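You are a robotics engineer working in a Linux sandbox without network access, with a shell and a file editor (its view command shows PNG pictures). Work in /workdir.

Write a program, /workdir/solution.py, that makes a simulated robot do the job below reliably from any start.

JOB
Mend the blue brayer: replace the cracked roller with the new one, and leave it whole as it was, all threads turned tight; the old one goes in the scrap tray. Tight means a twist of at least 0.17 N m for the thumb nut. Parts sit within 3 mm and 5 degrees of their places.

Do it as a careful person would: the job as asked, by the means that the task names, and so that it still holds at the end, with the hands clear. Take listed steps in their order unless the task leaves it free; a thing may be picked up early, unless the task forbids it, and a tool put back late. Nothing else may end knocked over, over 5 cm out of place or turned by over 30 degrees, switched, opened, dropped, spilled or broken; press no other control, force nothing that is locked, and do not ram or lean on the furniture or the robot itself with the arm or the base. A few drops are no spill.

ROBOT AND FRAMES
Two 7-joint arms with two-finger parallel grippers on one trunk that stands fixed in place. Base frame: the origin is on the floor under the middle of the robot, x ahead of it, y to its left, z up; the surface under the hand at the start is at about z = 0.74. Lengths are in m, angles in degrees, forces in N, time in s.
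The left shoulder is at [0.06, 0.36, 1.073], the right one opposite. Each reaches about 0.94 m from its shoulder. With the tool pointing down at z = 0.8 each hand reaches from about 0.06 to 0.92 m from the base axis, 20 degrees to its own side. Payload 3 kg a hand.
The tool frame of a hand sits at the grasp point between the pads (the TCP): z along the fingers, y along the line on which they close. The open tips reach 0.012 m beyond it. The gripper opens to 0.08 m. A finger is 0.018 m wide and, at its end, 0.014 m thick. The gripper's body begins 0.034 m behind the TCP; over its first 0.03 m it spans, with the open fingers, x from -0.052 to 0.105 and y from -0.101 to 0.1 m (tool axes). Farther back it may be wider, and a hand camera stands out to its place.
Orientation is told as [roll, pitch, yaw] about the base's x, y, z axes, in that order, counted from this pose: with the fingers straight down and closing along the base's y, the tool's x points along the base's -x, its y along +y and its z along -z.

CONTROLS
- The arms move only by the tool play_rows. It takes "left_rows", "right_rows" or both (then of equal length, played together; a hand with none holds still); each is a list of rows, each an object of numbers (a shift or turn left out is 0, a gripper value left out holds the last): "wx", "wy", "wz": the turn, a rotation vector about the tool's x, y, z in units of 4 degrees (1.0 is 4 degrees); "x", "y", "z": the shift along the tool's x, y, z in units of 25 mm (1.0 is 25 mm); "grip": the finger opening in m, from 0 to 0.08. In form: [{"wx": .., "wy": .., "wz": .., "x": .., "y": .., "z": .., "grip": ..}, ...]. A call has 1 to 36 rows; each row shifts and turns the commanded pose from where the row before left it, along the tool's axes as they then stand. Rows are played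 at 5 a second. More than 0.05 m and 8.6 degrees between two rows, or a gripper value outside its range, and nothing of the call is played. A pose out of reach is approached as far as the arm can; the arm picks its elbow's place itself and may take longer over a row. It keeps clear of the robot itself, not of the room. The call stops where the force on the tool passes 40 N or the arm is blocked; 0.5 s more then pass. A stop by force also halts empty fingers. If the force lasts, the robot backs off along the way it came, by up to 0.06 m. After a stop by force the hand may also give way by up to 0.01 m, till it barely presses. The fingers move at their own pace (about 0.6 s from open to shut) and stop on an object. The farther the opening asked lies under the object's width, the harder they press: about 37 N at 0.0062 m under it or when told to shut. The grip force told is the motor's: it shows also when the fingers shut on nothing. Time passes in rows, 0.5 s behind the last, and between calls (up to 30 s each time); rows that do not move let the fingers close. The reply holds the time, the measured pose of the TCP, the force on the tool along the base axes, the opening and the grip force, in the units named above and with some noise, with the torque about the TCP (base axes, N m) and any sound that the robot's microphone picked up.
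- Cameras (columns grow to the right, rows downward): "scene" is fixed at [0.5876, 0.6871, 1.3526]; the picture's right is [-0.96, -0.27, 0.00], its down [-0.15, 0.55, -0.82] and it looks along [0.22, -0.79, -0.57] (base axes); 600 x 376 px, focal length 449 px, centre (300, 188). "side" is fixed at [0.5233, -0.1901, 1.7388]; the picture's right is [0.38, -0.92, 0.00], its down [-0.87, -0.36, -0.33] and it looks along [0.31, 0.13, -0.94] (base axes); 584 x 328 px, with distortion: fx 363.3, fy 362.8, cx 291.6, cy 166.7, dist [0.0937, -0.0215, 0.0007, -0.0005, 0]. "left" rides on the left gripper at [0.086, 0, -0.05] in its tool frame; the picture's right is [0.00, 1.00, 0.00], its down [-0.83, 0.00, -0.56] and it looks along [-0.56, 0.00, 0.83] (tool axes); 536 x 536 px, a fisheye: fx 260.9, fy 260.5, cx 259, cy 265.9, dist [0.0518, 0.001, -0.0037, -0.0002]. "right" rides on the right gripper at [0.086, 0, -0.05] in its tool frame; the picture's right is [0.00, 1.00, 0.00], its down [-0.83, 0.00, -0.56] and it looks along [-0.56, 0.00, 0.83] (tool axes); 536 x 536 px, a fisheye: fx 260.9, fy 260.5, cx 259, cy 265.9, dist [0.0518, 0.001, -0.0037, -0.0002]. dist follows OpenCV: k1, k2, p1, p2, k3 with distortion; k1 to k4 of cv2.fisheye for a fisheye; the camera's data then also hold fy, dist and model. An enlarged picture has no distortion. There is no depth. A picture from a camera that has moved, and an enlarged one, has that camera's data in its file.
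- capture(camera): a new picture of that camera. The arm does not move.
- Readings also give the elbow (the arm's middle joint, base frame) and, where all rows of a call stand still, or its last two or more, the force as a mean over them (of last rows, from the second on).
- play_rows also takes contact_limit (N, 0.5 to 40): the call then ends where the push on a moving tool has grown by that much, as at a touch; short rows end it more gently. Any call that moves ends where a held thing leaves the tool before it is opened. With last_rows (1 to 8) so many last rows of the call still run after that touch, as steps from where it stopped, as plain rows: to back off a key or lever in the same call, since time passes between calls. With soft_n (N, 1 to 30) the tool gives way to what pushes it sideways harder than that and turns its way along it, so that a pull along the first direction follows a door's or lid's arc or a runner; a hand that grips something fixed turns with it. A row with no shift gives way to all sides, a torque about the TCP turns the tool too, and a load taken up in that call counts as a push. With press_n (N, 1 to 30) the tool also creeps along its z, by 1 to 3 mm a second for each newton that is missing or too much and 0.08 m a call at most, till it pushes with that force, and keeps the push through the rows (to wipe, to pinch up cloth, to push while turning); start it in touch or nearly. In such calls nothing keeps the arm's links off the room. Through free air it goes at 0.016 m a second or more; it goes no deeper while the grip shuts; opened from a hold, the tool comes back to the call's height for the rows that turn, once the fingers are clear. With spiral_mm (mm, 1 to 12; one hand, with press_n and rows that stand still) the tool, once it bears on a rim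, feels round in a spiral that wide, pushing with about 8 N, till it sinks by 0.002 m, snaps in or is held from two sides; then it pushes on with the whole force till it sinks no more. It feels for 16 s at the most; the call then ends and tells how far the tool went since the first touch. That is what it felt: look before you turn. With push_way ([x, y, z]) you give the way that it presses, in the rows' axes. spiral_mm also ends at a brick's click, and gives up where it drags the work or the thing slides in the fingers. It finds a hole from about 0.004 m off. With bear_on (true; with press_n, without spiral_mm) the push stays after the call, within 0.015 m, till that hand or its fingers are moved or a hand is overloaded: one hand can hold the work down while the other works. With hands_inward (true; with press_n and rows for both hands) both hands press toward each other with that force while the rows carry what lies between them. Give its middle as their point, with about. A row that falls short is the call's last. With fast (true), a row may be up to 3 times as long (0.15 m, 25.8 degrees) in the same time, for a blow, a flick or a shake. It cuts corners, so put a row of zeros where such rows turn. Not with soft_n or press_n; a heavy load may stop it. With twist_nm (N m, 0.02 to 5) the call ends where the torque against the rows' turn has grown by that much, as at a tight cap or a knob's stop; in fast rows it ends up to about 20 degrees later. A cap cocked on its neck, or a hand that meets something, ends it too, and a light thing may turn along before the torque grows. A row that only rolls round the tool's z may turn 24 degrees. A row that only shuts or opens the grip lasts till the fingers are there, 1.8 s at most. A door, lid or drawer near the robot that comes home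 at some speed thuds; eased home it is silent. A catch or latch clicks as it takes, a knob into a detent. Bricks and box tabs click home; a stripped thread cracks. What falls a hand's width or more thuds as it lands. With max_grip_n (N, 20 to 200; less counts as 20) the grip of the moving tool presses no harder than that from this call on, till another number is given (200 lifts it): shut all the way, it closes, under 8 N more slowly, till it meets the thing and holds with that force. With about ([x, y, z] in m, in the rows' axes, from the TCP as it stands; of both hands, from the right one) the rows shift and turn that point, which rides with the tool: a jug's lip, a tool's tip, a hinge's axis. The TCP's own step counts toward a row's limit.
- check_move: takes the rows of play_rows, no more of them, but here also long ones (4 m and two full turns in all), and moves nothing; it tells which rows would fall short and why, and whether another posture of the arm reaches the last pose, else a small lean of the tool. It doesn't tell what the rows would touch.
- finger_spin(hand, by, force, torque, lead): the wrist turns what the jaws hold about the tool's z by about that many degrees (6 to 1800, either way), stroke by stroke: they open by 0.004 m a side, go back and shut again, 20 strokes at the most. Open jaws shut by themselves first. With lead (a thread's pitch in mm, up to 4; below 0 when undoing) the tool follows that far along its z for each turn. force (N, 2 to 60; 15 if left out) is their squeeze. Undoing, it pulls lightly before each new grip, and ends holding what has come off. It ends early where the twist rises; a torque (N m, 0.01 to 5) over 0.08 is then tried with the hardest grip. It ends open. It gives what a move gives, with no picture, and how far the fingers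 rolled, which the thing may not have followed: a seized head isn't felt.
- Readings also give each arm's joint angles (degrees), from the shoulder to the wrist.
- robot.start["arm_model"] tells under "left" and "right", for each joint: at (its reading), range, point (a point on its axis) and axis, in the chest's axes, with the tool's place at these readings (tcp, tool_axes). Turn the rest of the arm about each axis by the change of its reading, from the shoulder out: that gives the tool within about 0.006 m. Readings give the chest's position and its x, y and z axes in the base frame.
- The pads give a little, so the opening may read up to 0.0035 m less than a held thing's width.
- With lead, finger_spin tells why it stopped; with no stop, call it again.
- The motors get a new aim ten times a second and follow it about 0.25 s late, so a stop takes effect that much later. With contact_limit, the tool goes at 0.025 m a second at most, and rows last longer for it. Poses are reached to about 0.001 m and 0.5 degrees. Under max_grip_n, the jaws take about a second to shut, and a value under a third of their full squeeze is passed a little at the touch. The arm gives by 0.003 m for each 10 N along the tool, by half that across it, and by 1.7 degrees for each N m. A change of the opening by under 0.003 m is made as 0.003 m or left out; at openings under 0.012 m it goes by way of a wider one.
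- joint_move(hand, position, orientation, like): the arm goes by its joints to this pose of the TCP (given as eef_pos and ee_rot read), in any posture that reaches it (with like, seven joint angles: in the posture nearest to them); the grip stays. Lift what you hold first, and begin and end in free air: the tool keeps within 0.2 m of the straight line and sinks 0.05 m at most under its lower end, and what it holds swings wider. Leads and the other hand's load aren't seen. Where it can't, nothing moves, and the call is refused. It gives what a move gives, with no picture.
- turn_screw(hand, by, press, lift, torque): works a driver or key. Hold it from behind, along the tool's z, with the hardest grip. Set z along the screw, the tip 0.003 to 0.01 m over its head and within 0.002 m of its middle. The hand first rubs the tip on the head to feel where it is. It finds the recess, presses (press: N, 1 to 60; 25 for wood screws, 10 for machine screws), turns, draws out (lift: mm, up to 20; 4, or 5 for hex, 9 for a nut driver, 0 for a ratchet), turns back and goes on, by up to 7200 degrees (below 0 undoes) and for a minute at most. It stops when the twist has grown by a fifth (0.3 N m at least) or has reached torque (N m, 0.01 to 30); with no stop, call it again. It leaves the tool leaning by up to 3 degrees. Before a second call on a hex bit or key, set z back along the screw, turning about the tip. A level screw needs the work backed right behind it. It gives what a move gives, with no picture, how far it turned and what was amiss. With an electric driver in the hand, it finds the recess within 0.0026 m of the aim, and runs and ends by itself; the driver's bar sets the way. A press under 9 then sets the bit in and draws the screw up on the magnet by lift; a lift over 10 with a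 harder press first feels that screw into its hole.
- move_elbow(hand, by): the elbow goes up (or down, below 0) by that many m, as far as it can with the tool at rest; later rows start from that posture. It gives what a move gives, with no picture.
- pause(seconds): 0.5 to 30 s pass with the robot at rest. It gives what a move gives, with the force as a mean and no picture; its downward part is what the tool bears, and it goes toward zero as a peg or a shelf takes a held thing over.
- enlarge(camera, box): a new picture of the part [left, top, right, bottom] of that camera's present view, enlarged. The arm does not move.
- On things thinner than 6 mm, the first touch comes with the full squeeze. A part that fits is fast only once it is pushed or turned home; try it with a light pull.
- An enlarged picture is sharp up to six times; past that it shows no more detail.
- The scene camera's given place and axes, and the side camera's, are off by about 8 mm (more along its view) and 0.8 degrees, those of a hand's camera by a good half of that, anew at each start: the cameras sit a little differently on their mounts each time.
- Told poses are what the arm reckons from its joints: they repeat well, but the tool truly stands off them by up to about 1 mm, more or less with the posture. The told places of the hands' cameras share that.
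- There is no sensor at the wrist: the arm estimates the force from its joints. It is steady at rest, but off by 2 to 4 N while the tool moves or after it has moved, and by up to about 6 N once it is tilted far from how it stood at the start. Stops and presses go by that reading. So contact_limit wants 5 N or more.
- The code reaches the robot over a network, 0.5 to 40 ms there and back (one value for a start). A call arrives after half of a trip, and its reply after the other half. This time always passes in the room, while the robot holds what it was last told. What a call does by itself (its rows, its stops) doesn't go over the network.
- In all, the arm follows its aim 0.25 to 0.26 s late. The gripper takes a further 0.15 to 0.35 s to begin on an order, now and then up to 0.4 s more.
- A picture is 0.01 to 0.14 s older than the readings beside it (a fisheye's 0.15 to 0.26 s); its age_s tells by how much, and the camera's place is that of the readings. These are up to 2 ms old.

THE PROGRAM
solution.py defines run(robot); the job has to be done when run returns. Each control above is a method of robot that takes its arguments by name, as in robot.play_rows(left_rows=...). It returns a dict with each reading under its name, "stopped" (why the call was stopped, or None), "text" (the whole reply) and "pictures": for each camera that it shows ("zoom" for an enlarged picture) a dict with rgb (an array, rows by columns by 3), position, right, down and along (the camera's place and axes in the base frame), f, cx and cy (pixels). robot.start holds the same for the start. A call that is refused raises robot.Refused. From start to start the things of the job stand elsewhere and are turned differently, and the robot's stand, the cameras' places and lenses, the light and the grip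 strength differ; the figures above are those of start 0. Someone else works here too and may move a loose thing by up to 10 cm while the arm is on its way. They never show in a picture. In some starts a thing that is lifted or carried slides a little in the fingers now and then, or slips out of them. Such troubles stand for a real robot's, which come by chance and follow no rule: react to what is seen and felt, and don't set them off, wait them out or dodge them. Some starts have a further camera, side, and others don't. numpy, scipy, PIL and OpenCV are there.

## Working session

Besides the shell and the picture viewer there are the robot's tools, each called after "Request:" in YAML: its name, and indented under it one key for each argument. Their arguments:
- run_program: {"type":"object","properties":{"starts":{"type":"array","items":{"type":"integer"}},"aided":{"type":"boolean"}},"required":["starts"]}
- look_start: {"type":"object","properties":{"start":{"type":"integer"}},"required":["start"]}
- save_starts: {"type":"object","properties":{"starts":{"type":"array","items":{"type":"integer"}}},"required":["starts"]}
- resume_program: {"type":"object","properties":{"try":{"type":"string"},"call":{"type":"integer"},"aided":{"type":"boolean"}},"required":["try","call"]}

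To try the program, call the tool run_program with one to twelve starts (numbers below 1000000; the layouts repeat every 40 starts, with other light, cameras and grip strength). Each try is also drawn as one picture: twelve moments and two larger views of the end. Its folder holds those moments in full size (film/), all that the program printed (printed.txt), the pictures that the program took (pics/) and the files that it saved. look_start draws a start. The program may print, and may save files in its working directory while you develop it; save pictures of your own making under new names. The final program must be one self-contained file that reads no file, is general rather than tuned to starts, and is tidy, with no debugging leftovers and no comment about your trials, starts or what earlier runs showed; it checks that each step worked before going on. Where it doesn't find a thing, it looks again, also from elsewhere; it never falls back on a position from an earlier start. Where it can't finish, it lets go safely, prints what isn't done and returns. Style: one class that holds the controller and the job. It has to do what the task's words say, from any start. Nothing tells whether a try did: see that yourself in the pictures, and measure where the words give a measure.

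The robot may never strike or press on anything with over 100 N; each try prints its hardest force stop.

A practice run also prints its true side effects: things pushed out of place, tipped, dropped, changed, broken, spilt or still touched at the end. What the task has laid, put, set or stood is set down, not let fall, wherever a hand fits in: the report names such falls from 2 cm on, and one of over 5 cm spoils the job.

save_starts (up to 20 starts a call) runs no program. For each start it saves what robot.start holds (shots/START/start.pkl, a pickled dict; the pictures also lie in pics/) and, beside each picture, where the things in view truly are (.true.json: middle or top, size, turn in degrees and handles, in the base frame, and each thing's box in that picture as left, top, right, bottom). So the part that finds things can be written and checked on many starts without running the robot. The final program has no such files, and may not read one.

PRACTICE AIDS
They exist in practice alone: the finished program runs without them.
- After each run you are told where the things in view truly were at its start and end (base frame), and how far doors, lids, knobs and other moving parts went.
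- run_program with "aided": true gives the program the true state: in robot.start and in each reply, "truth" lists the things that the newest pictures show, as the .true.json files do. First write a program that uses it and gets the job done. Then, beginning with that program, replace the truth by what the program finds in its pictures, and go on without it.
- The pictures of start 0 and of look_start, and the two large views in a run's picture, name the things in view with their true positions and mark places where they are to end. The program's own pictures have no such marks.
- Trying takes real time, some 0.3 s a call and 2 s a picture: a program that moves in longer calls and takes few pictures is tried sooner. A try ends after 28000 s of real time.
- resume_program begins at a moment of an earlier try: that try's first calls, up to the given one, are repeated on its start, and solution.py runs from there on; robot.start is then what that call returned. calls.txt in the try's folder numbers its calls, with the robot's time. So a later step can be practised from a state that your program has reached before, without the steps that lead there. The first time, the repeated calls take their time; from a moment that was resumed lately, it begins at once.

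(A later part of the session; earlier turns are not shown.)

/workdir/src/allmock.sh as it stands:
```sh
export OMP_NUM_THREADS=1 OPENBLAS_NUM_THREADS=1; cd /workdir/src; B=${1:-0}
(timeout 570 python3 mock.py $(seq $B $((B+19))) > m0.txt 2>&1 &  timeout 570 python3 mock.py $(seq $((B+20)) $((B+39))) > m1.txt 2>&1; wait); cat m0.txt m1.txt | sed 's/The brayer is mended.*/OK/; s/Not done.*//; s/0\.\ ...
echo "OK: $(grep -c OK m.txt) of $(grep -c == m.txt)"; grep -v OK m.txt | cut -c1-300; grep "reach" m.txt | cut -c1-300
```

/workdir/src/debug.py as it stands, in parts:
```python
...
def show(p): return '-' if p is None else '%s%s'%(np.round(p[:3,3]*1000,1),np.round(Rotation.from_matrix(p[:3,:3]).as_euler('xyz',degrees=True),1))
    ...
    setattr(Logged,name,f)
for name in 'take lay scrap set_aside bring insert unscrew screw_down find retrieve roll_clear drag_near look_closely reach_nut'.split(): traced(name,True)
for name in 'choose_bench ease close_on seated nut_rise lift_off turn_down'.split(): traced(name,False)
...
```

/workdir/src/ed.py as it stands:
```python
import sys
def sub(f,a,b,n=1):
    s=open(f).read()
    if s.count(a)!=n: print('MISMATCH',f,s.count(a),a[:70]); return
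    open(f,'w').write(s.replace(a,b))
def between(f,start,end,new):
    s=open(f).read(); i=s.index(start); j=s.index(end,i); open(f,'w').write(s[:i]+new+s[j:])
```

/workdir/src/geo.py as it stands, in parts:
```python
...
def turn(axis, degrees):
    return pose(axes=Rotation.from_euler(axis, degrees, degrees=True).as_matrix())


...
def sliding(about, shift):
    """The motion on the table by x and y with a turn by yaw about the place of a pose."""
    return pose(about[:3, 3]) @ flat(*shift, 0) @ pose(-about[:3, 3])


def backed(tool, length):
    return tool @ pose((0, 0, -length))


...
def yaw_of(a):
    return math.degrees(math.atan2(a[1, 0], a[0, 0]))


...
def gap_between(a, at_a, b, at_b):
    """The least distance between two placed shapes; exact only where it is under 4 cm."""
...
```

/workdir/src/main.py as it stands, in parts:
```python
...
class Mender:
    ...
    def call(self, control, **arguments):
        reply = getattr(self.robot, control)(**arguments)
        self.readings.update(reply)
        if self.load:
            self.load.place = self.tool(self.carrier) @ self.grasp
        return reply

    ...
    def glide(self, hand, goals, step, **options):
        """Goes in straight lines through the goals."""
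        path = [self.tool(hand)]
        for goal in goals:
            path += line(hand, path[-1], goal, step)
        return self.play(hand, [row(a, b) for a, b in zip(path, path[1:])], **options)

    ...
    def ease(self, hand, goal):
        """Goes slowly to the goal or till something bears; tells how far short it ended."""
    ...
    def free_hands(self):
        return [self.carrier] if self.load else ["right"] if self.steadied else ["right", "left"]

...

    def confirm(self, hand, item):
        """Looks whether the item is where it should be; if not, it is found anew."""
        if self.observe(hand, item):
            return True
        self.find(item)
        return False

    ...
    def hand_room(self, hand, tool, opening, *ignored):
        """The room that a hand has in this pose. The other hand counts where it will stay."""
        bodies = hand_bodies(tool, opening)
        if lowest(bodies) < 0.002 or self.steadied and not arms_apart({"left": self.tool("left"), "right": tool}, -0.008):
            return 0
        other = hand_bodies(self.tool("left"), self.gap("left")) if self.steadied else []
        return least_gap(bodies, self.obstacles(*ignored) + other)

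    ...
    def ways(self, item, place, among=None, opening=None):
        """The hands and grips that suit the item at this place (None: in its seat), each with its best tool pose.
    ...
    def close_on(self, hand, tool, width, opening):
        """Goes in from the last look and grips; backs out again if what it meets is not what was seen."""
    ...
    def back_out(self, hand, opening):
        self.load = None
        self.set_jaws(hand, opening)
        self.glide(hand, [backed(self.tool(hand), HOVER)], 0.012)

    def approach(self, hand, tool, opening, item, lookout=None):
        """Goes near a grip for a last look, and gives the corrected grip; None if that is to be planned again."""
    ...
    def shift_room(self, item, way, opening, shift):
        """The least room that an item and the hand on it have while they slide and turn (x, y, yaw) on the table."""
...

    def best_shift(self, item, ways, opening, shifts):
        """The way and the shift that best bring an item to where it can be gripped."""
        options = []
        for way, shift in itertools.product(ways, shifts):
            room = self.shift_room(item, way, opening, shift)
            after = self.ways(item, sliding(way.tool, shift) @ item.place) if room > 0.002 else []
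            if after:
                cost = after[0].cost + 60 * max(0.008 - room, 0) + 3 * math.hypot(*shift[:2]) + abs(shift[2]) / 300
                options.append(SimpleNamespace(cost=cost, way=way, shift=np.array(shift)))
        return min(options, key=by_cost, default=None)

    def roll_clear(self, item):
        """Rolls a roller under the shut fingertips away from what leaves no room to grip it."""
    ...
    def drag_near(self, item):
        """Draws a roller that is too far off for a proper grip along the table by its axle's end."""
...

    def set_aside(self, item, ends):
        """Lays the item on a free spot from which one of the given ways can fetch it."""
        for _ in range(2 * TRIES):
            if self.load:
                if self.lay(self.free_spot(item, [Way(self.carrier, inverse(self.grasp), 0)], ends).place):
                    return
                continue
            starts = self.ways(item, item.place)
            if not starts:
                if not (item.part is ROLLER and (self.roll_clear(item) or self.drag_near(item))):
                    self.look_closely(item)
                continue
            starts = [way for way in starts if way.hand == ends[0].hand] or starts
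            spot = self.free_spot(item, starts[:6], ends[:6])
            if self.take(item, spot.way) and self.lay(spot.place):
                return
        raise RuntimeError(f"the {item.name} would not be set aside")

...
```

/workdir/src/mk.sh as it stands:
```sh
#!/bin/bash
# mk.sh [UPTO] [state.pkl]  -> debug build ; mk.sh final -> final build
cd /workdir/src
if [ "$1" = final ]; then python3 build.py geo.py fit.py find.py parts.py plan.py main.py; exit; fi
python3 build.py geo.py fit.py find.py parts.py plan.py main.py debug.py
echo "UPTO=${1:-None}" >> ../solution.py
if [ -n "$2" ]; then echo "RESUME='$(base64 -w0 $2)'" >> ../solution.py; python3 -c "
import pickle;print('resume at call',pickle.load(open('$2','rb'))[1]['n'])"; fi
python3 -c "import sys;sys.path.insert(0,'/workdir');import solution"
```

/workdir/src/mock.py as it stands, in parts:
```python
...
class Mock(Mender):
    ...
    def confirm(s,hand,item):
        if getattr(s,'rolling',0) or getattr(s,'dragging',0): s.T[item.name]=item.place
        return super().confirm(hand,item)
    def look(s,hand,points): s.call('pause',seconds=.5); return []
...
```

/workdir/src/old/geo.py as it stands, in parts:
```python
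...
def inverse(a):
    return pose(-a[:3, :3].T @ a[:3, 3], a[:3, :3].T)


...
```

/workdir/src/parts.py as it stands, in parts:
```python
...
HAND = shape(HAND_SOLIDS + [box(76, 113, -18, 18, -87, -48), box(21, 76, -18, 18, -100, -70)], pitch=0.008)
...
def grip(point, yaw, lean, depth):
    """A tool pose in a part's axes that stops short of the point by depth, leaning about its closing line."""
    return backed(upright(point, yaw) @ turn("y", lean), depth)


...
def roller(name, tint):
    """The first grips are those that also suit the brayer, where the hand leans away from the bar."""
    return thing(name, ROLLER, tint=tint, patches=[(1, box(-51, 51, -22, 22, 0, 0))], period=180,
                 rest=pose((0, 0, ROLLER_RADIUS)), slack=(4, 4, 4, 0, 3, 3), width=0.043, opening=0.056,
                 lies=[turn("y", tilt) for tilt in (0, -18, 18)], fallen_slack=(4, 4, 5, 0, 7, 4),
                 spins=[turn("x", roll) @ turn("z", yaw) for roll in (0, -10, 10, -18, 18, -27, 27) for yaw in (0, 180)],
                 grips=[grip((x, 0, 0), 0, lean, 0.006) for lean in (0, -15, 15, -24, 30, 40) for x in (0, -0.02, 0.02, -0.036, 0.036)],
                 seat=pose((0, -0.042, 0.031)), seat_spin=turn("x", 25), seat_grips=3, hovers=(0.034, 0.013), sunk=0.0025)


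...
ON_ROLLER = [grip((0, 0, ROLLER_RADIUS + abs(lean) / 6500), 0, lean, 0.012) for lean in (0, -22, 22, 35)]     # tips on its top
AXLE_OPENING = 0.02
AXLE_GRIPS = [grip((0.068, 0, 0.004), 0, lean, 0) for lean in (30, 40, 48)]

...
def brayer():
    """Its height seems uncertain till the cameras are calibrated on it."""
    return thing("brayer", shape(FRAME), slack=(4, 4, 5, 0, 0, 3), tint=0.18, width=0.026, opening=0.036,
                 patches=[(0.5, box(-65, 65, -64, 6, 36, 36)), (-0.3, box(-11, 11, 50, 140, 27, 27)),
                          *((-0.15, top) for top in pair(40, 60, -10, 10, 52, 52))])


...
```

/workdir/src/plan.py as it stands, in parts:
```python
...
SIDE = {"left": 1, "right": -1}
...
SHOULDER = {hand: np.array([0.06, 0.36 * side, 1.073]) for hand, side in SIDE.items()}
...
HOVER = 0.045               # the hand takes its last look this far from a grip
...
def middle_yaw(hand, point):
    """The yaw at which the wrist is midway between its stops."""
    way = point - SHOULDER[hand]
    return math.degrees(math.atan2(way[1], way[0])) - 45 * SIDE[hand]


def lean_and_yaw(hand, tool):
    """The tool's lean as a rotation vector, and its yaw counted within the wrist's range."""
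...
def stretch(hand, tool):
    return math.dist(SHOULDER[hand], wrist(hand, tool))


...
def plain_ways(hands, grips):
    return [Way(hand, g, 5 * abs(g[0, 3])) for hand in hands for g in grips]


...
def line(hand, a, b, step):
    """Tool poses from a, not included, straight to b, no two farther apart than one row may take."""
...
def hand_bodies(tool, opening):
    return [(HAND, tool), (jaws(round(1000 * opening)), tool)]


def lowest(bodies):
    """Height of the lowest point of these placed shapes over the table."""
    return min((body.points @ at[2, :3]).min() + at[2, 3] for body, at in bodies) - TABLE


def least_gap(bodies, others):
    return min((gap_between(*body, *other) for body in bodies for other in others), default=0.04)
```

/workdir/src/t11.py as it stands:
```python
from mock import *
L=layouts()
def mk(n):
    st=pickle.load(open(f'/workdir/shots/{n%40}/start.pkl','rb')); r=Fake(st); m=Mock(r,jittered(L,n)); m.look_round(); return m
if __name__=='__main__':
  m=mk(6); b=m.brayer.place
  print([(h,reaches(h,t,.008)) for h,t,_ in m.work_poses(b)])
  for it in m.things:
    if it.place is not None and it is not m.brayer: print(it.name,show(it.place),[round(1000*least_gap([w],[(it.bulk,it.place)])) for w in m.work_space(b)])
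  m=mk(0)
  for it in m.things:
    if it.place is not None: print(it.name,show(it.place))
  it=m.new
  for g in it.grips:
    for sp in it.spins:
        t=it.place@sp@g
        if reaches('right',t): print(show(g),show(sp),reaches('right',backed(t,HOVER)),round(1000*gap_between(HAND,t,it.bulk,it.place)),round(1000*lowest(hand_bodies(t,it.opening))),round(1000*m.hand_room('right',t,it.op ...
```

```bash
cd /workdir/src; export OMP_NUM_THREADS=1 OPENBLAS_NUM_THREADS=1; python3 - <<'E'
from ed import *
sub('parts.py','AXLE_GRIPS = [grip((0.068, 0, 0.004), 0, lean, 0) for lean in (30, 40, 48)]','AXLE_GRIPS = [grip((math.copysign(0.068, lean), 0, 0.004), 0, lean, 0) for lean in (30, 40, 48, -29)]')
E
python3 mock.py 58 18 0 40 98 138 80 120 | cut -c1-250; ./mk.sh None
```

```text
== 58 B(0.70,-0.19,4) N(0.88,-0.07,51) front 0.62 Stopped: the new roller would not be set aside. Not done: take the thumb nuts and the keeper plate off; put the cracked roller in the scrap tray; fit the new roller, the keeper plate and the thumb nut
     | t 56 calls 34 cpu [0.1] {}
== 18 B(0.70,-0.19,6) N(0.88,-0.07,52) front 0.62 The brayer is mended and the cracked roller lies in the scrap tray.
    SHIFT[-0.03  0.02  0.  ] c1.02 cpu0 r:new(0.73,-0.47,0) r:bra(0.71,-0.14,-9) r:nea(0.67,-0.33,0) r:far(0.67,-0.39,-30) r:kee(0.73,-0.51,0) r:cra(0.67,0.03,89) l:cra(0.81,0.20,2) r:bra(0.70,-0.19,6) | t 817 calls 344 cpu [0.1, 9.0, 4.4, 1.3, 0.0] 
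== 0 B(0.78,-0.12,-17) N(0.94,-0.28,-37) front 0.62 The brayer is mended and the cracked roller lies in the scrap tray.
    SHIFT[-0.06  0.   45.  ] c1.57 cpu2 r:new(0.75,-0.47,0) r:bra(0.73,-0.09,0) r:nea(0.67,-0.21,59) r:far(0.67,-0.27,30) r:kee(0.65,-0.37,90) r:cra(0.67,0.09,89) l:cra(0.81,0.20,2) r:bra(0.78,-0.12,-17) | t 819 calls 346 cpu [0.1, 8.7, 6.5, 1.1, 0.0
== 40 B(0.78,-0.12,-15) N(0.94,-0.28,-38) front 0.62 The brayer is mended and the cracked roller lies in the scrap tray.
    SHIFT[-0.08  0.02 45.  ] c1.39 cpu2 r:new(0.75,-0.47,0) r:bra(0.73,-0.09,0) r:nea(0.67,-0.21,59) r:far(0.67,-0.27,29) r:kee(0.77,-0.21,0) r:cra(0.67,0.09,89) l:cra(0.81,0.20,4) r:bra(0.78,-0.12,-15) | t 809 calls 347 cpu [0.1, 10.1, 4.9, 1.0, 0.0
== 98 B(0.71,-0.19,4) N(0.88,-0.07,51) front 0.62 The brayer is mended and the cracked roller lies in the scrap tray.
    SHIFT[-0.03  0.02  0.  ] c1.00 cpu0 r:new(0.75,-0.47,0) r:bra(0.71,-0.14,-9) r:nea(0.67,-0.33,0) r:far(0.69,-0.39,-30) r:kee(0.73,-0.51,0) r:cra(0.67,0.03,89) l:cra(0.81,0.20,2) r:bra(0.71,-0.19,4) | t 817 calls 344 cpu [0.1, 7.7, 4.2, 1.2, 0.0] 
== 138 B(0.70,-0.19,6) N(0.88,-0.07,52) front 0.62 The brayer is mended and the cracked roller lies in the scrap tray.
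    SHIFT[-0.03  0.02  0.  ] c1.00 cpu0 r:new(0.73,-0.47,-30) r:bra(0.71,-0.13,-10) r:nea(0.67,-0.33,29) r:far(0.67,-0.39,-30) r:kee(0.71,-0.53,0) r:cra(0.67,0.05,89) l:cra(0.81,0.20,3) r:bra(0.70,-0.19,6) | t 817 calls 344 cpu [0.1, 7.9, 5.3, 1.1, 0
== 80 B(0.78,-0.12,-18) N(0.94,-0.28,-36) front 0.62 Stopped: the new roller would not be set aside. Not done: take the thumb nuts and the keeper plate off; put the cracked roller in the scrap tray; fit the new roller, the keeper plate and the thumb 
     | t 55 calls 34 cpu [0.1] {}
== 120 B(0.78,-0.12,-17) N(0.94,-0.28,-36) front 0.62 Stopped: the new roller would not be set aside. Not done: take the thumb nuts and the keeper plate off; put the cracked roller in the scrap tray; fit the new roller, the keeper plate and the thumb
     | t 55 calls 34 cpu [0.1] {}
```

```bash
cd /workdir/src; export OMP_NUM_THREADS=1 OPENBLAS_NUM_THREADS=1; cat > t26.py <<'E'
from t11 import *
np.set_printoptions(suppress=True,precision=3)
for n in map(int,sys.argv[1:]):
  m=mk(n); it=m.new; print('==',n,[(t.name,np.round(t.place[:2,3],3),round(yaw_of(t.place))) for t in m.things if t.place is not None])
  for name,G,op in (('axle',AXLE_GRIPS,AXLE_OPENING),('top',ON_ROLLER,0),('grip',it.grips,it.opening)):
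   for hand in SIDE:
    rows=[]
    for gi,g in enumerate(G):
      for si,sp in enumerate(it.spins):
        t=it.place@sp@g
        dy=lean_and_yaw(hand,t)[1]-middle_yaw(hand,t[:3,3])
        room=min(gap_between(HAND,t,it.bulk,it.place),m.hand_room(hand,t,op,it),m.hand_room(hand,backed(t,HOVER),op,it))
        if room>.0015 and abs(dy)<160: rows.append((round(max(stretch(hand,t),stretch(hand,backed(t,HOVER))),3),gi,si,round(dy),round(1000*room)))
    print(name,hand,sorted(rows)[:4])
E
python3 t26.py 58 18 80 120 0 | sed 's/np.float64//g'
```

```text
== 58 [('instruction board', array([ 0.979, -0.141]), -6), ('scrap tray', array([0.808, 0.202]), 2), ('brayer', array([ 0.702, -0.185]), 5), ('new roller', array([ 0.881, -0.074]), 51), ('roller cradle', array([ 0.813, -0.34 ]), -1)]
axle left [(0.805, 0, 3, -49, 4), (0.833, 0, 1, -52, 9), (0.836, 1, 1, -52, 3), (0.847, 0, 6, 115, 8)]
axle right [(0.931, 0, 6, -20, 8), (0.974, 1, 6, -22, 2)]
top left [(0.75, 1, 10, 129, 19), (0.75, 2, 11, -51, 37), (0.755, 0, 10, 124, 40), (0.755, 0, 11, -56, 40)]
top right [(0.688, 1, 10, -9, 19), (0.698, 1, 6, -10, 21), (0.708, 1, 2, -11, 23), (0.725, 1, 0, -13, 27)]
grip left [(0.785, 3, 6, 126, 12), (0.785, 4, 7, -54, 17), (0.788, 1, 6, 125, 17), (0.788, 2, 7, -55, 17)]
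grip right [(0.712, 16, 0, -12, 3), (0.716, 6, 2, -11, 6), (0.716, 15, 2, -11, 5), (0.718, 8, 0, -12, 2)]
== 18 [('instruction board', array([ 0.98 , -0.139]), -6), ('scrap tray', array([0.81, 0.2 ]), 3), ('brayer', array([ 0.703, -0.188]), 6), ('new roller', array([ 0.878, -0.074]), 52), ('roller cradle', array([ 0.81, -0.34]), 0)]
axle left [(0.805, 0, 3, -48, 3), (0.833, 0, 1, -51, 8), (0.842, 0, 6, 116, 12), (0.86, 1, 6, 114, 6)]
axle right [(0.926, 0, 6, -19, 12), (0.97, 1, 6, -21, 6)]
top left [(0.748, 1, 10, 130, 18), (0.748, 2, 11, -50, 37), (0.752, 0, 10, 125, 40), (0.752, 0, 11, -55, 40)]
top right [(0.686, 1, 10, -8, 18), (0.695, 1, 6, -9, 20), (0.706, 1, 2, -11, 22), (0.723, 1, 0, -12, 25)]
grip left [(0.783, 3, 6, 127, 11), (0.783, 4, 7, -53, 17), (0.786, 1, 6, 126, 17), (0.786, 2, 7, -54, 17)]
grip right [(0.713, 6, 2, -10, 4), (0.713, 15, 2, -10, 5), (0.725, 3, 6, -11, 11), (0.726, 15, 0, -12, 5)]
== 80 [('instruction board', array([1.021, 0.03 ]), -2), ('scrap tray', array([0.811, 0.201]), 2), ('brayer', array([ 0.778, -0.12 ]), -19), ('new roller', array([ 0.941, -0.282]), -37), ('roller cradle', array([ 0.808, -0.338]), -1)]
axle left [(0.86, 0, 1, -135, 3), (0.86, 0, 3, -133, 9), (0.862, 0, 7, -131, 9), (1.204, 3, 1, -135, 27)]
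axle right [(0.698, 0, 1, 90, 3), (0.717, 0, 3, 93, 9), (0.735, 0, 7, 95, 9), (0.915, 3, 9, 101, 27)]
top left [(0.906, 3, 1, -135, 30), (0.906, 3, 3, -133, 30), (0.906, 3, 5, -138, 25), (0.907, 3, 9, -141, 14)]
top right [(0.688, 3, 13, 85, 5), (0.697, 3, 9, 88, 14), (0.699, 1, 12, -91, 3), (0.699, 2, 13, 89, 3)]
grip left [(0.89, 27, 3, -132, 3), (0.904, 22, 3, -133, 5), (0.924, 14, 3, -134, 4), (0.935, 15, 0, 45, 5)]
grip right [(0.731, 27, 3, 96, 3), (0.733, 6, 4, -89, 2), (0.733, 12, 5, 91, 2), (0.746, 22, 3, 95, 5)]
== 120 [('instruction board', array([1.02 , 0.028]), -1), ('scrap tray', array([0.811, 0.2  ]), 3), ('brayer', array([ 0.779, -0.12 ]), -18), ('new roller', array([ 0.939, -0.283]), -37), ('roller cradle', array([ 0.811, -0.343]), 0)]
axle left [(0.859, 0, 1, -136, 6), (0.859, 0, 3, -133, 8), (0.859, 0, 5, -138, 3), (0.86, 0, 9, -140, 3)]
axle right [(0.671, 0, 9, 85, 3), (0.681, 0, 5, 87, 3), (0.697, 0, 1, 90, 6), (0.716, 0, 3, 93, 8)]
top left [(0.905, 3, 1, -136, 30), (0.905, 3, 5, -138, 26), (0.906, 3, 3, -133, 30), (0.906, 3, 9, -141, 17)]
top right [(0.687, 3, 13, 85, 8), (0.695, 3, 9, 88, 17), (0.697, 1, 12, -92, 5), (0.697, 2, 13, 88, 5)]
grip left [(0.889, 27, 3, -132, 3), (0.903, 22, 3, -133, 5), (0.934, 15, 0, 44, 5), (0.935, 15, 2, 46, 5)]
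grip right [(0.73, 27, 3, 96, 3), (0.745, 22, 3, 95, 5), (0.746, 5, 4, -88, 4), (0.746, 10, 5, 92, 4)]
== 0 [('instruction board', array([1.02 , 0.028]), -3), ('scrap tray', array([0.81, 0.2 ]), 3), ('brayer', array([ 0.777, -0.117]), -17), ('new roller', array([ 0.94 , -0.281]), -37), ('roller cradle', array([ 0.81, -0.34]), 0)]
axle left [(0.858, 0, 1, -136, 6), (0.859, 0, 3, -133, 10), (0.859, 0, 5, -139, 2), (0.861, 0, 7, -131, 10)]
axle right [(0.682, 0, 5, 87, 2), (0.698, 0, 1, 90, 6), (0.718, 0, 3, 92, 10), (0.736, 0, 7, 95, 10)]
top left [(0.904, 3, 1, -136, 30), (0.905, 3, 3, -133, 30), (0.905, 3, 5, -139, 25), (0.906, 3, 9, -141, 16)]
top right [(0.688, 3, 13, 85, 7), (0.697, 3, 9, 87, 16), (0.698, 1, 12, -92, 4), (0.698, 2, 13, 88, 4)]
grip left [(0.889, 27, 3, -132, 3), (0.902, 22, 1, -136, 2), (0.903, 22, 3, -133, 5), (0.923, 14, 3, -135, 2)]
grip right [(0.728, 22, 1, 92, 2), (0.732, 27, 3, 95, 3), (0.746, 22, 3, 94, 5), (0.747, 5, 4, -88, 3)]
```

```bash
cd /workdir/src; export OMP_NUM_THREADS=1 OPENBLAS_NUM_THREADS=1; cat > t26.py <<'E'
from t11 import *
m=mk(80); it=m.new
for lean in (10,16,22,30,38,46):
  for up in (.004,.008):
    out=[]
    for roll in (0,5,10,14,18,22):
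        t=it.place@turn('x',roll)@turn('z',180)@grip((0.068,0,up),0,lean,0)
        B=hand_bodies(t,AXLE_OPENING)
        out.append('%.3f/%d,%d,%d,%d'%(max(stretch('right',t),stretch('right',backed(t,HOVER))),1000*lowest(B),1000*least_gap(B[:1],[(m.cradle.bulk,m.cradle.place)]),1000*least_gap(B[1:],[(m.cradle.bulk,m.cradle.place)]),1000*least_gap(B,[(m.brayer.bulk,m.brayer.place)])))
    print(lean,up,out)
E
python3 t26.py
```

```text
10 0.004 ['0.731/11,23,1,28', '0.720/10,19,-1,28', '0.710/8,15,-2,28', '0.702/6,11,-3,28', '0.696/5,7,-4,28', '0.690/3,4,-3,29']
10 0.008 ['0.730/15,27,4,31', '0.719/14,23,1,31', '0.709/12,19,-1,31', '0.701/10,15,-3,31', '0.694/8,11,-4,31', '0.688/7,7,-4,32']
16 0.004 ['0.719/11,24,1,21', '0.709/9,20,0,21', '0.699/7,17,-1,21', '0.693/6,13,-3,21', '0.687/4,10,-2,22', '0.681/3,6,-3,22']
16 0.008 ['0.718/15,27,5,24', '0.708/13,24,1,24', '0.698/11,20,-1,24', '0.691/9,17,-2,24', '0.685/8,13,-3,24', '0.680/6,10,-3,25']
22 0.004 ['0.709/10,24,2,16', '0.699/8,21,0,16', '0.691/6,17,-1,15', '0.685/5,15,-2,15', '0.679/4,11,-1,16', '0.675/2,4,-2,16']
22 0.008 ['0.708/14,28,5,18', '0.698/12,24,2,18', '0.690/10,21,0,18', '0.683/9,18,-2,18', '0.678/8,14,-2,18', '0.673/6,7,-3,18']
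30 0.004 ['0.698/10,25,3,9', '0.689/8,22,0,9', '0.682/6,19,0,10', '0.677/5,13,-1,10', '0.673/3,6,-1,10', '0.669/2,0,0,10']
30 0.008 ['0.697/14,29,6,11', '0.688/12,25,3,11', '0.681/10,22,0,12', '0.675/8,17,0,11', '0.671/7,10,-1,11', '0.667/6,3,-2,12']
38 0.004 ['0.689/9,26,4,1', '0.682/8,23,1,1', '0.676/6,15,0,2', '0.672/4,8,0,2', '0.669/3,1,0,2', '0.666/1,-2,0,3']
38 0.008 ['0.688/13,29,7,4', '0.681/12,26,3,4', '0.675/10,19,0,4', '0.670/8,12,0,4', '0.667/7,5,0,5', '0.664/4,-1,0,5']
46 0.004 ['0.684/10,27,5,-7', '0.678/8,19,3,-7', '0.673/6,10,2,-7', '0.670/5,3,0,-6', '0.667/2,-2,1,-6', '0.665/-3,-2,1,-5']
46 0.008 ['0.683/14,30,7,-4', '0.676/12,23,4,-4', '0.671/10,14,2,-4', '0.668/8,7,1,-3', '0.665/6,0,0,-3', '0.663/0,-2,0,-3']
```

```bash
cd /workdir/src; export OMP_NUM_THREADS=1 OPENBLAS_NUM_THREADS=1; cat > e1.py <<'E'
from ed import *
sub('parts.py','AXLE_OPENING = 0.02\n','AXLE_OPENING = 0.016\n')
sub('parts.py','AXLE_GRIPS = [grip((math.copysign(0.068, lean), 0, 0.004), 0, lean, 0) for lean in (30, 40, 48, -29)]','AXLE_GRIPS = [grip((math.copysign(0.068, lean), 0, 0.0055), 0, lean, 0) for lean in (26, 32, 38, 46, -29)]')
sub('parts.py','for roll in (0, -10, 10, -18, 18, -27, 27)','for roll in (0, -6, 6, -12, 12, -19, 19, -27, 27)')
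between('main.py','    def best_shift(self','    def set_aside','''    def shift_plans(self, item, grips, opening, shifts):
        """Those of the shifts that one of the grips can make; the cheapest bring the item to where it can be gripped."""
        plans = []
        for way in self.ways(item, item.place, plain_ways(self.free_hands(), grips), opening)[:2]:
            for shift in map(np.array, shifts):
                room, place = self.shift_room(item, way, opening, shift), sliding(way.tool, shift) @ item.place
                after = self.ways(item, place) if room > 0.002 else []
                gain = math.dist(SHOULDER[way.hand], item.place[:3, 3]) - math.dist(SHOULDER[way.hand], place[:3, 3])
                if after or room > 0.002 and gain > 0.01:
                    cost = after[0].cost + 3 * math.hypot(*shift[:2]) + abs(shift[2]) / 300 if after else 10 - 20 * gain
                    plans.append(SimpleNamespace(cost=cost + 60 * max(0.008 - room, 0), way=way, opening=opening, shift=shift))
        return plans

    def roll(self, item, hand, tool, shift):
        """Rolls a roller under the shut fingertips, which go twice as far as it does."""
        start, end = (backed(sliding(tool, times * shift) @ tool, 0.008) for times in (-0.5, 1.5))
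        path = [start] + line(hand, start, end, 0.003)
        self.glide(hand, [backed(start, HOVER - 0.008), start], 0.012)
        self.call("play_rows", **{hand + "_rows": [{}] * 8 + list(map(row, path, path[1:]))}, press_n=6)
        item.place = sliding(tool, shift) @ item.place
        self.back_out(hand, 0)

    def drag(self, item, hand, tool, shift):
        """Draws a roller along the table by its axle's end."""
        if self.close_on(hand, tool, 0.006, AXLE_OPENING):
            self.ease(hand, sliding(tool, shift) @ tool)
            item.place = self.tool(hand) @ inverse(tool) @ item.place
            self.back_out(hand, AXLE_OPENING)

    def shift_roller(self, item):
        """Moves a roller that lies too far off for a proper grip, or too near to something. False if it cannot."""
        across = [(*(length * item.place[:2, 1]), 0) for length in (0.018, -0.018, 0.027, -0.027)]
        nearer = list(itertools.product(np.arange(-0.08, 0.001, 0.02), np.arange(-0.06, 0.061, 0.02), range(-45, 46, 15)))
        plans = self.shift_plans(item, ON_ROLLER, 0, across)
        if all(plan.cost > 5 for plan in plans):
            plans += self.shift_plans(item, AXLE_GRIPS, AXLE_OPENING, nearer)
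        plan = min(plans, key=by_cost, default=None)
        tool = plan and self.approach(plan.way.hand, plan.way.tool, plan.opening, item)
        if tool is not None:
            (self.drag if plan.opening else self.roll)(item, plan.way.hand, tool, plan.shift)
            self.confirm(plan.way.hand, item)
        return plan is not None

''')
sub('main.py','(self.roll_clear(item) or self.drag_near(item))','self.shift_roller(item)')
between('mock.py','    def best_shift(','    def confirm','''    def roll(s,item,hand,tool,shift): s.events.append('ROLL%s'%np.round(shift,3)); super().roll(item,hand,tool,shift); s.T[item.name]=item.place
    def drag(s,item,hand,tool,shift): s.events.append('DRAG%s'%np.round(shift,3)); super().drag(item,hand,tool,shift); s.T[item.name]=item.place
    def set_jaws(s,hand,opening): s.rolling=opening==0; super().set_jaws(hand,opening); s.rolling=False
''')
sub('mock.py',"        if getattr(s,'rolling',0) or getattr(s,'dragging',0): s.T[item.name]=item.place\n","")
sub('debug.py',"roll_clear drag_near look_closely","shift_roller roll drag look_closely")
E
python3 e1.py; (python3 mock.py 0 40 80 120 160 200 400 440 13 53 93 413 > m0.txt & python3 mock.py 18 58 98 138 178 418 458 34 74 114 37 77 117 157 437 > m1.txt; wait); cat m0.txt m1.txt | sed 's/The brayer is mended.*/OK/; s/Not done.*//; s/r:nea.*|/|/' | awk '/^==/{printf "%s", $0; next}{print}' | cut -c1-220
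```

```text
== 0 B(0.78,-0.12,-17) N(0.94,-0.28,-37) front 0.62 OK    DRAG[-0.04  0.   45.  ] r:new(0.75,-0.47,0) r:bra(0.73,-0.09,0) | t 820 calls 347 cpu [0.1, 8.0, 6.1, 0.9, 0.0] {}
== 40 B(0.78,-0.12,-15) N(0.94,-0.28,-38) front 0.62 OK    DRAG[-0.04  0.02 30.  ] r:new(0.75,-0.47,0) r:bra(0.73,-0.09,0) | t 813 calls 347 cpu [0.1, 10.8, 4.6, 0.8, 0.0] {}
== 80 B(0.78,-0.12,-18) N(0.94,-0.28,-36) front 0.62 Stopped: the new roller would not be set aside.     ROLL[-0.01 -0.01  0.  ] | t 72 calls 41 cpu [0.1] {}
== 120 B(0.78,-0.12,-17) N(0.94,-0.28,-36) front 0.62 OK    DRAG[-0.04  0.02 30.  ] r:new(0.75,-0.47,0) r:bra(0.73,-0.09,0) | t 813 calls 347 cpu [0.1, 9.2, 4.8, 0.8, 0.0] {}
== 160 B(0.78,-0.12,-17) N(0.94,-0.28,-37) front 0.62 OK    DRAG[-0.04  0.02 30.  ] r:new(0.75,-0.47,0) r:bra(0.73,-0.09,0) | t 818 calls 346 cpu [0.1, 10.5, 6.1, 0.9, 0.0] {}
== 200 B(0.78,-0.12,-18) N(0.94,-0.28,-36) front 0.62 OK    DRAG[ 0.  0. 30.] r:new(0.73,-0.47,150) r:bra(0.73,-0.09,0) | t 807 calls 347 cpu [0.1, 9.8, 4.6, 0.9, 0.0] {}
== 400 B(0.77,-0.11,-9) N(0.93,-0.29,-43) front 0.62 OK    DRAG[-0.04  0.02 30.  ] r:new(0.75,-0.47,0) r:bra(0.73,-0.09,0) | t 809 calls 347 cpu [0.1, 11.9, 4.7, 0.8, 0.0] {}
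== 440 B(0.79,-0.13,-19) N(0.95,-0.28,-44) front 0.62 OK    ROLL[-0.01 -0.01  0.  ] DRAG[-0.02  0.   30.  ] r:new(0.73,-0.47,149) r:bra(0.73,-0.09,0) | t 828 calls 354 cpu [0.1, 7.2, 5.5, 1.0, 0.0] {}
== 13 B(0.72,0.01,-27) N(0.71,-0.30,98) front 0.52 OK    ROLL[0.03 0.   0.  ] r:new(0.73,-0.42,0) r:bra(0.68,-0.03,0) | t 807 calls 345 cpu [0.1, 7.9, 4.8, 0.9, 0.0] {}
== 53 B(0.71,0.01,-27) N(0.71,-0.30,97) front 0.52 OK    ROLL[0.03 0.   0.  ] r:new(0.73,-0.42,0) r:bra(0.70,-0.03,0) | t 805 calls 345 cpu [0.1, 7.8, 4.0, 0.9, 0.0] {}
== 93 B(0.72,0.01,-27) N(0.71,-0.30,100) front 0.52 OK    ROLL[0.03 0.01 0.  ] r:new(0.73,-0.42,0) r:bra(0.61,0.03,10) | t 787 calls 332 cpu [0.1, 8.7, 0.9, 1.0, 0.0] {}
== 413 B(0.71,0.01,-34) N(0.70,-0.29,101) front 0.52 OK    ROLL[0.03 0.01 0.  ] r:new(0.75,-0.40,0) r:bra(0.67,-0.03,0) | t 810 calls 345 cpu [0.1, 9.3, 5.9, 1.0, 0.0] {}
== 18 B(0.70,-0.19,6) N(0.88,-0.07,52) front 0.62 OK    ROLL[-0.02  0.02  0.  ] r:new(0.73,-0.47,0) r:bra(0.71,-0.14,-10) | t 815 calls 343 cpu [0.1, 7.0, 4.3, 1.1, 0.0] {}
== 58 B(0.70,-0.19,4) N(0.88,-0.07,51) front 0.62 OK    ROLL[-0.02  0.02  0.  ] ROLL[-0.02  0.02  0.  ] r:new(0.73,-0.47,0) r:bra(0.71,-0.14,-9) | t 826 calls 350 cpu [0.1, 8.4, 4.4, 1.1, 0.0] {}
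== 98 B(0.71,-0.19,4) N(0.88,-0.07,51) front 0.62 OK    ROLL[-0.02  0.02  0.  ] r:new(0.75,-0.47,0) r:bra(0.71,-0.14,-10) | t 814 calls 343 cpu [0.1, 7.1, 4.5, 1.1, 0.0] {}
== 138 B(0.70,-0.19,6) N(0.88,-0.07,52) front 0.62 OK    ROLL[-0.02  0.02  0.  ] r:new(0.73,-0.47,-30) r:bra(0.71,-0.13,-9) | t 816 calls 344 cpu [0.1, 7.1, 6.9, 1.0, 0.0] {}
== 178 B(0.70,-0.19,4) N(0.88,-0.07,51) front 0.62 OK    ROLL[-0.02  0.02  0.  ] r:new(0.75,-0.47,0) r:bra(0.71,-0.13,-9) | t 818 calls 343 cpu [0.1, 7.5, 6.8, 1.1, 0.0] {}
== 418 B(0.70,-0.18,1) N(0.88,-0.07,59) front 0.62 OK    r:new(0.75,-0.47,0) r:bra(0.71,-0.14,-9) | t 808 calls 336 cpu [0.1, 6.4, 4.9, 1.1, 0.0] {}
== 458 B(0.71,-0.19,0) N(0.87,-0.07,50) front 0.62 OK    ROLL[-0.02  0.02  0.  ] r:new(0.71,-0.45,-60) r:bra(0.71,-0.14,-9) | t 825 calls 345 cpu [0.1, 9.7, 4.4, 0.9, 0.0] {}
== 34 B(0.66,-0.00,10) N(0.64,-0.35,71) front 0.52 OK    ROLL[-0.02  0.01  0.  ] r:new(0.63,-0.46,0) l:bra(0.66,-0.03,0) | t 804 calls 344 cpu [0.1, 6.2, 6.9, 1.0, 0.0] {}
== 74 B(0.67,-0.00,11) N(0.64,-0.35,72) front 0.52 OK    ROLL[-0.02  0.01  0.  ] r:new(0.63,-0.46,0) l:bra(0.66,-0.03,0) | t 801 calls 344 cpu [0.1, 6.2, 7.1, 1.0, 0.0] {}
== 114 B(0.66,-0.01,10) N(0.63,-0.35,69) front 0.52 OK    ROLL[-0.02  0.01  0.  ] r:new(0.63,-0.46,0) l:bra(0.66,-0.03,0) | t 806 calls 344 cpu [0.1, 6.3, 7.0, 1.0, 0.0] {}
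== 37 B(0.69,0.07,-9) N(0.81,-0.14,63) front 0.57 OK    ROLL[ 0.02 -0.01  0.  ] r:new(0.74,-0.28,0) r:bra(0.66,-0.01,0) | t 793 calls 333 cpu [0.1, 5.9, 0.5, 0.8, 0.0] {}
== 77 B(0.69,0.07,-11) N(0.81,-0.14,63) front 0.57 OK    ROLL[ 0.02 -0.01  0.  ] r:new(0.74,-0.28,0) l:bra(0.66,-0.01,0) | t 788 calls 332 cpu [0.1, 7.1, 0.6, 0.8, 0.0] {}
== 117 B(0.69,0.07,-9) N(0.81,-0.14,62) front 0.57 OK    ROLL[ 0.02 -0.01  0.  ] r:new(0.74,-0.28,0) r:bra(0.66,-0.01,0) | t 794 calls 333 cpu [0.1, 6.5, 0.6, 0.8, 0.0] {}
== 157 B(0.69,0.07,-10) N(0.81,-0.15,61) front 0.57 OK    ROLL[ 0.02 -0.01  0.  ] r:new(0.74,-0.28,0) r:bra(0.66,-0.01,0) | t 785 calls 333 cpu [0.1, 6.5, 0.6, 0.9, 0.0] {}
== 437 B(0.69,0.07,-11) N(0.83,-0.15,57) front 0.57 OK    ROLL[ 0.02 -0.01  0.  ] r:new(0.74,-0.28,0) r:bra(0.65,-0.01,0) | t 797 calls 333 cpu [0.1, 6.6, 0.6, 0.9, 0.0] {}
```

```bash
cd /workdir/src; export OMP_NUM_THREADS=1 OPENBLAS_NUM_THREADS=1; cat > t26.py <<'E'
from t11 import *
m=mk(80); it=m.new
W=m.ways(it,it.place,plain_ways(['right'],AXLE_GRIPS),AXLE_OPENING)
nearer = list(itertools.product(np.arange(-0.08, 0.001, 0.02), np.arange(-0.06, 0.061, 0.02), range(-45, 46, 15)))
for w in W:
    print(show(w.tool),round(w.cost,2),stretch('right',w.tool),m.hand_room('right',w.tool,AXLE_OPENING,it))
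    ok=[(s,m.shift_room(it,w,AXLE_OPENING,s)) for s in nearer]; ok=[(np.round(s,2).tolist(),round(1000*r),len(m.ways(it,sliding(w.tool,s)@it.place))) for s,r in ok if r>0.001]; print(ok)
E
python3 t26.py
```

```text
[ 885.99 -241.79  767.5 ] mm  rpy [180.  -32.  -36.5] 1.33 0.6951524173373153 0.005899775864434886
[([0.0, 0.0, 0.0], 6, 0), ([0.0, 0.0, 15.0], 2, 0)]
[ 885.65 -242.26  767.47] mm  rpy [-172.4   -37.76  -41.17] 1.44 0.68055878325847 0.00276908333851034
[([0.0, 0.0, 0.0], 3, 0)]
[ 885.65 -242.26  767.47] mm  rpy [-173.33  -25.85  -39.42] 1.49 0.6919638343932153 0.0018566820692933344
[([-0.08, 0.0, 45.0], 1, 1), ([-0.06, 0.0, 30.0], 1, 0), ([-0.06, 0.0, 45.0], 2, 1), ([-0.04, 0.0, 30.0], 1, 0), ([-0.02, 0.02, 30.0], 4, 1), ([0.0, 0.0, 0.0], 2, 0), ([0.0, 0.02, 0.0], 2, 0), ([0.0, 0.02, 15.0], 5, 0), ([0.0, 0.02, 30.0], 4, 1), ([0.0, 0.02, 45.0], 2, 1), ([0.0, 0.04, 15.0], 2, 0), ([0.0, 0.04, 30.0], 4, 0), ([0.0, 0.04, 45.0], 2, 0), ([0.0, 0.06, 30.0], 2, 0), ([0.0, 0.06, 45.0], 2, 0)]
```

```bash
cd /workdir/src; export OMP_NUM_THREADS=1 OPENBLAS_NUM_THREADS=1; python3 - <<'E'
from ed import *
sub('main.py','plain_ways(self.free_hands(), grips), opening)[:2]:','plain_ways(self.free_hands(), grips), opening):')
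E
python3 mock.py 80 0 | cut -c1-200; ./mk.sh None; tail -2 ../solution.py | cut -c1-80
```

```text
== 80 B(0.78,-0.12,-18) N(0.94,-0.28,-36) front 0.62 The brayer is mended and the cracked roller lies in the scrap tray.
    DRAG[-0.02  0.02 30.  ] r:new(0.73,-0.47,150) r:bra(0.73,-0.09,0) r:nea(0.67,-0.21,59) r:far(0.67,-0.27,29) r:kee(0.65,-0.45,90) r:cra(0.67,0.09,89) l:cra(0.81,0.20,1) r:bra(0.78,-0.12,-18) | t 81
== 0 B(0.78,-0.12,-17) N(0.94,-0.28,-37) front 0.62 The brayer is mended and the cracked roller lies in the scrap tray.
    DRAG[-0.04  0.   45.  ] r:new(0.75,-0.47,0) r:bra(0.73,-0.09,0) r:nea(0.67,-0.21,59) r:far(0.67,-0.27,30) r:kee(0.65,-0.37,89) r:cra(0.67,0.09,89) l:cra(0.81,0.20,2) r:bra(0.78,-0.12,-17) | t 820 
    LOG=open('log.txt','w'); Logged(robot).run(); LOG.close()
UPTO=None
```

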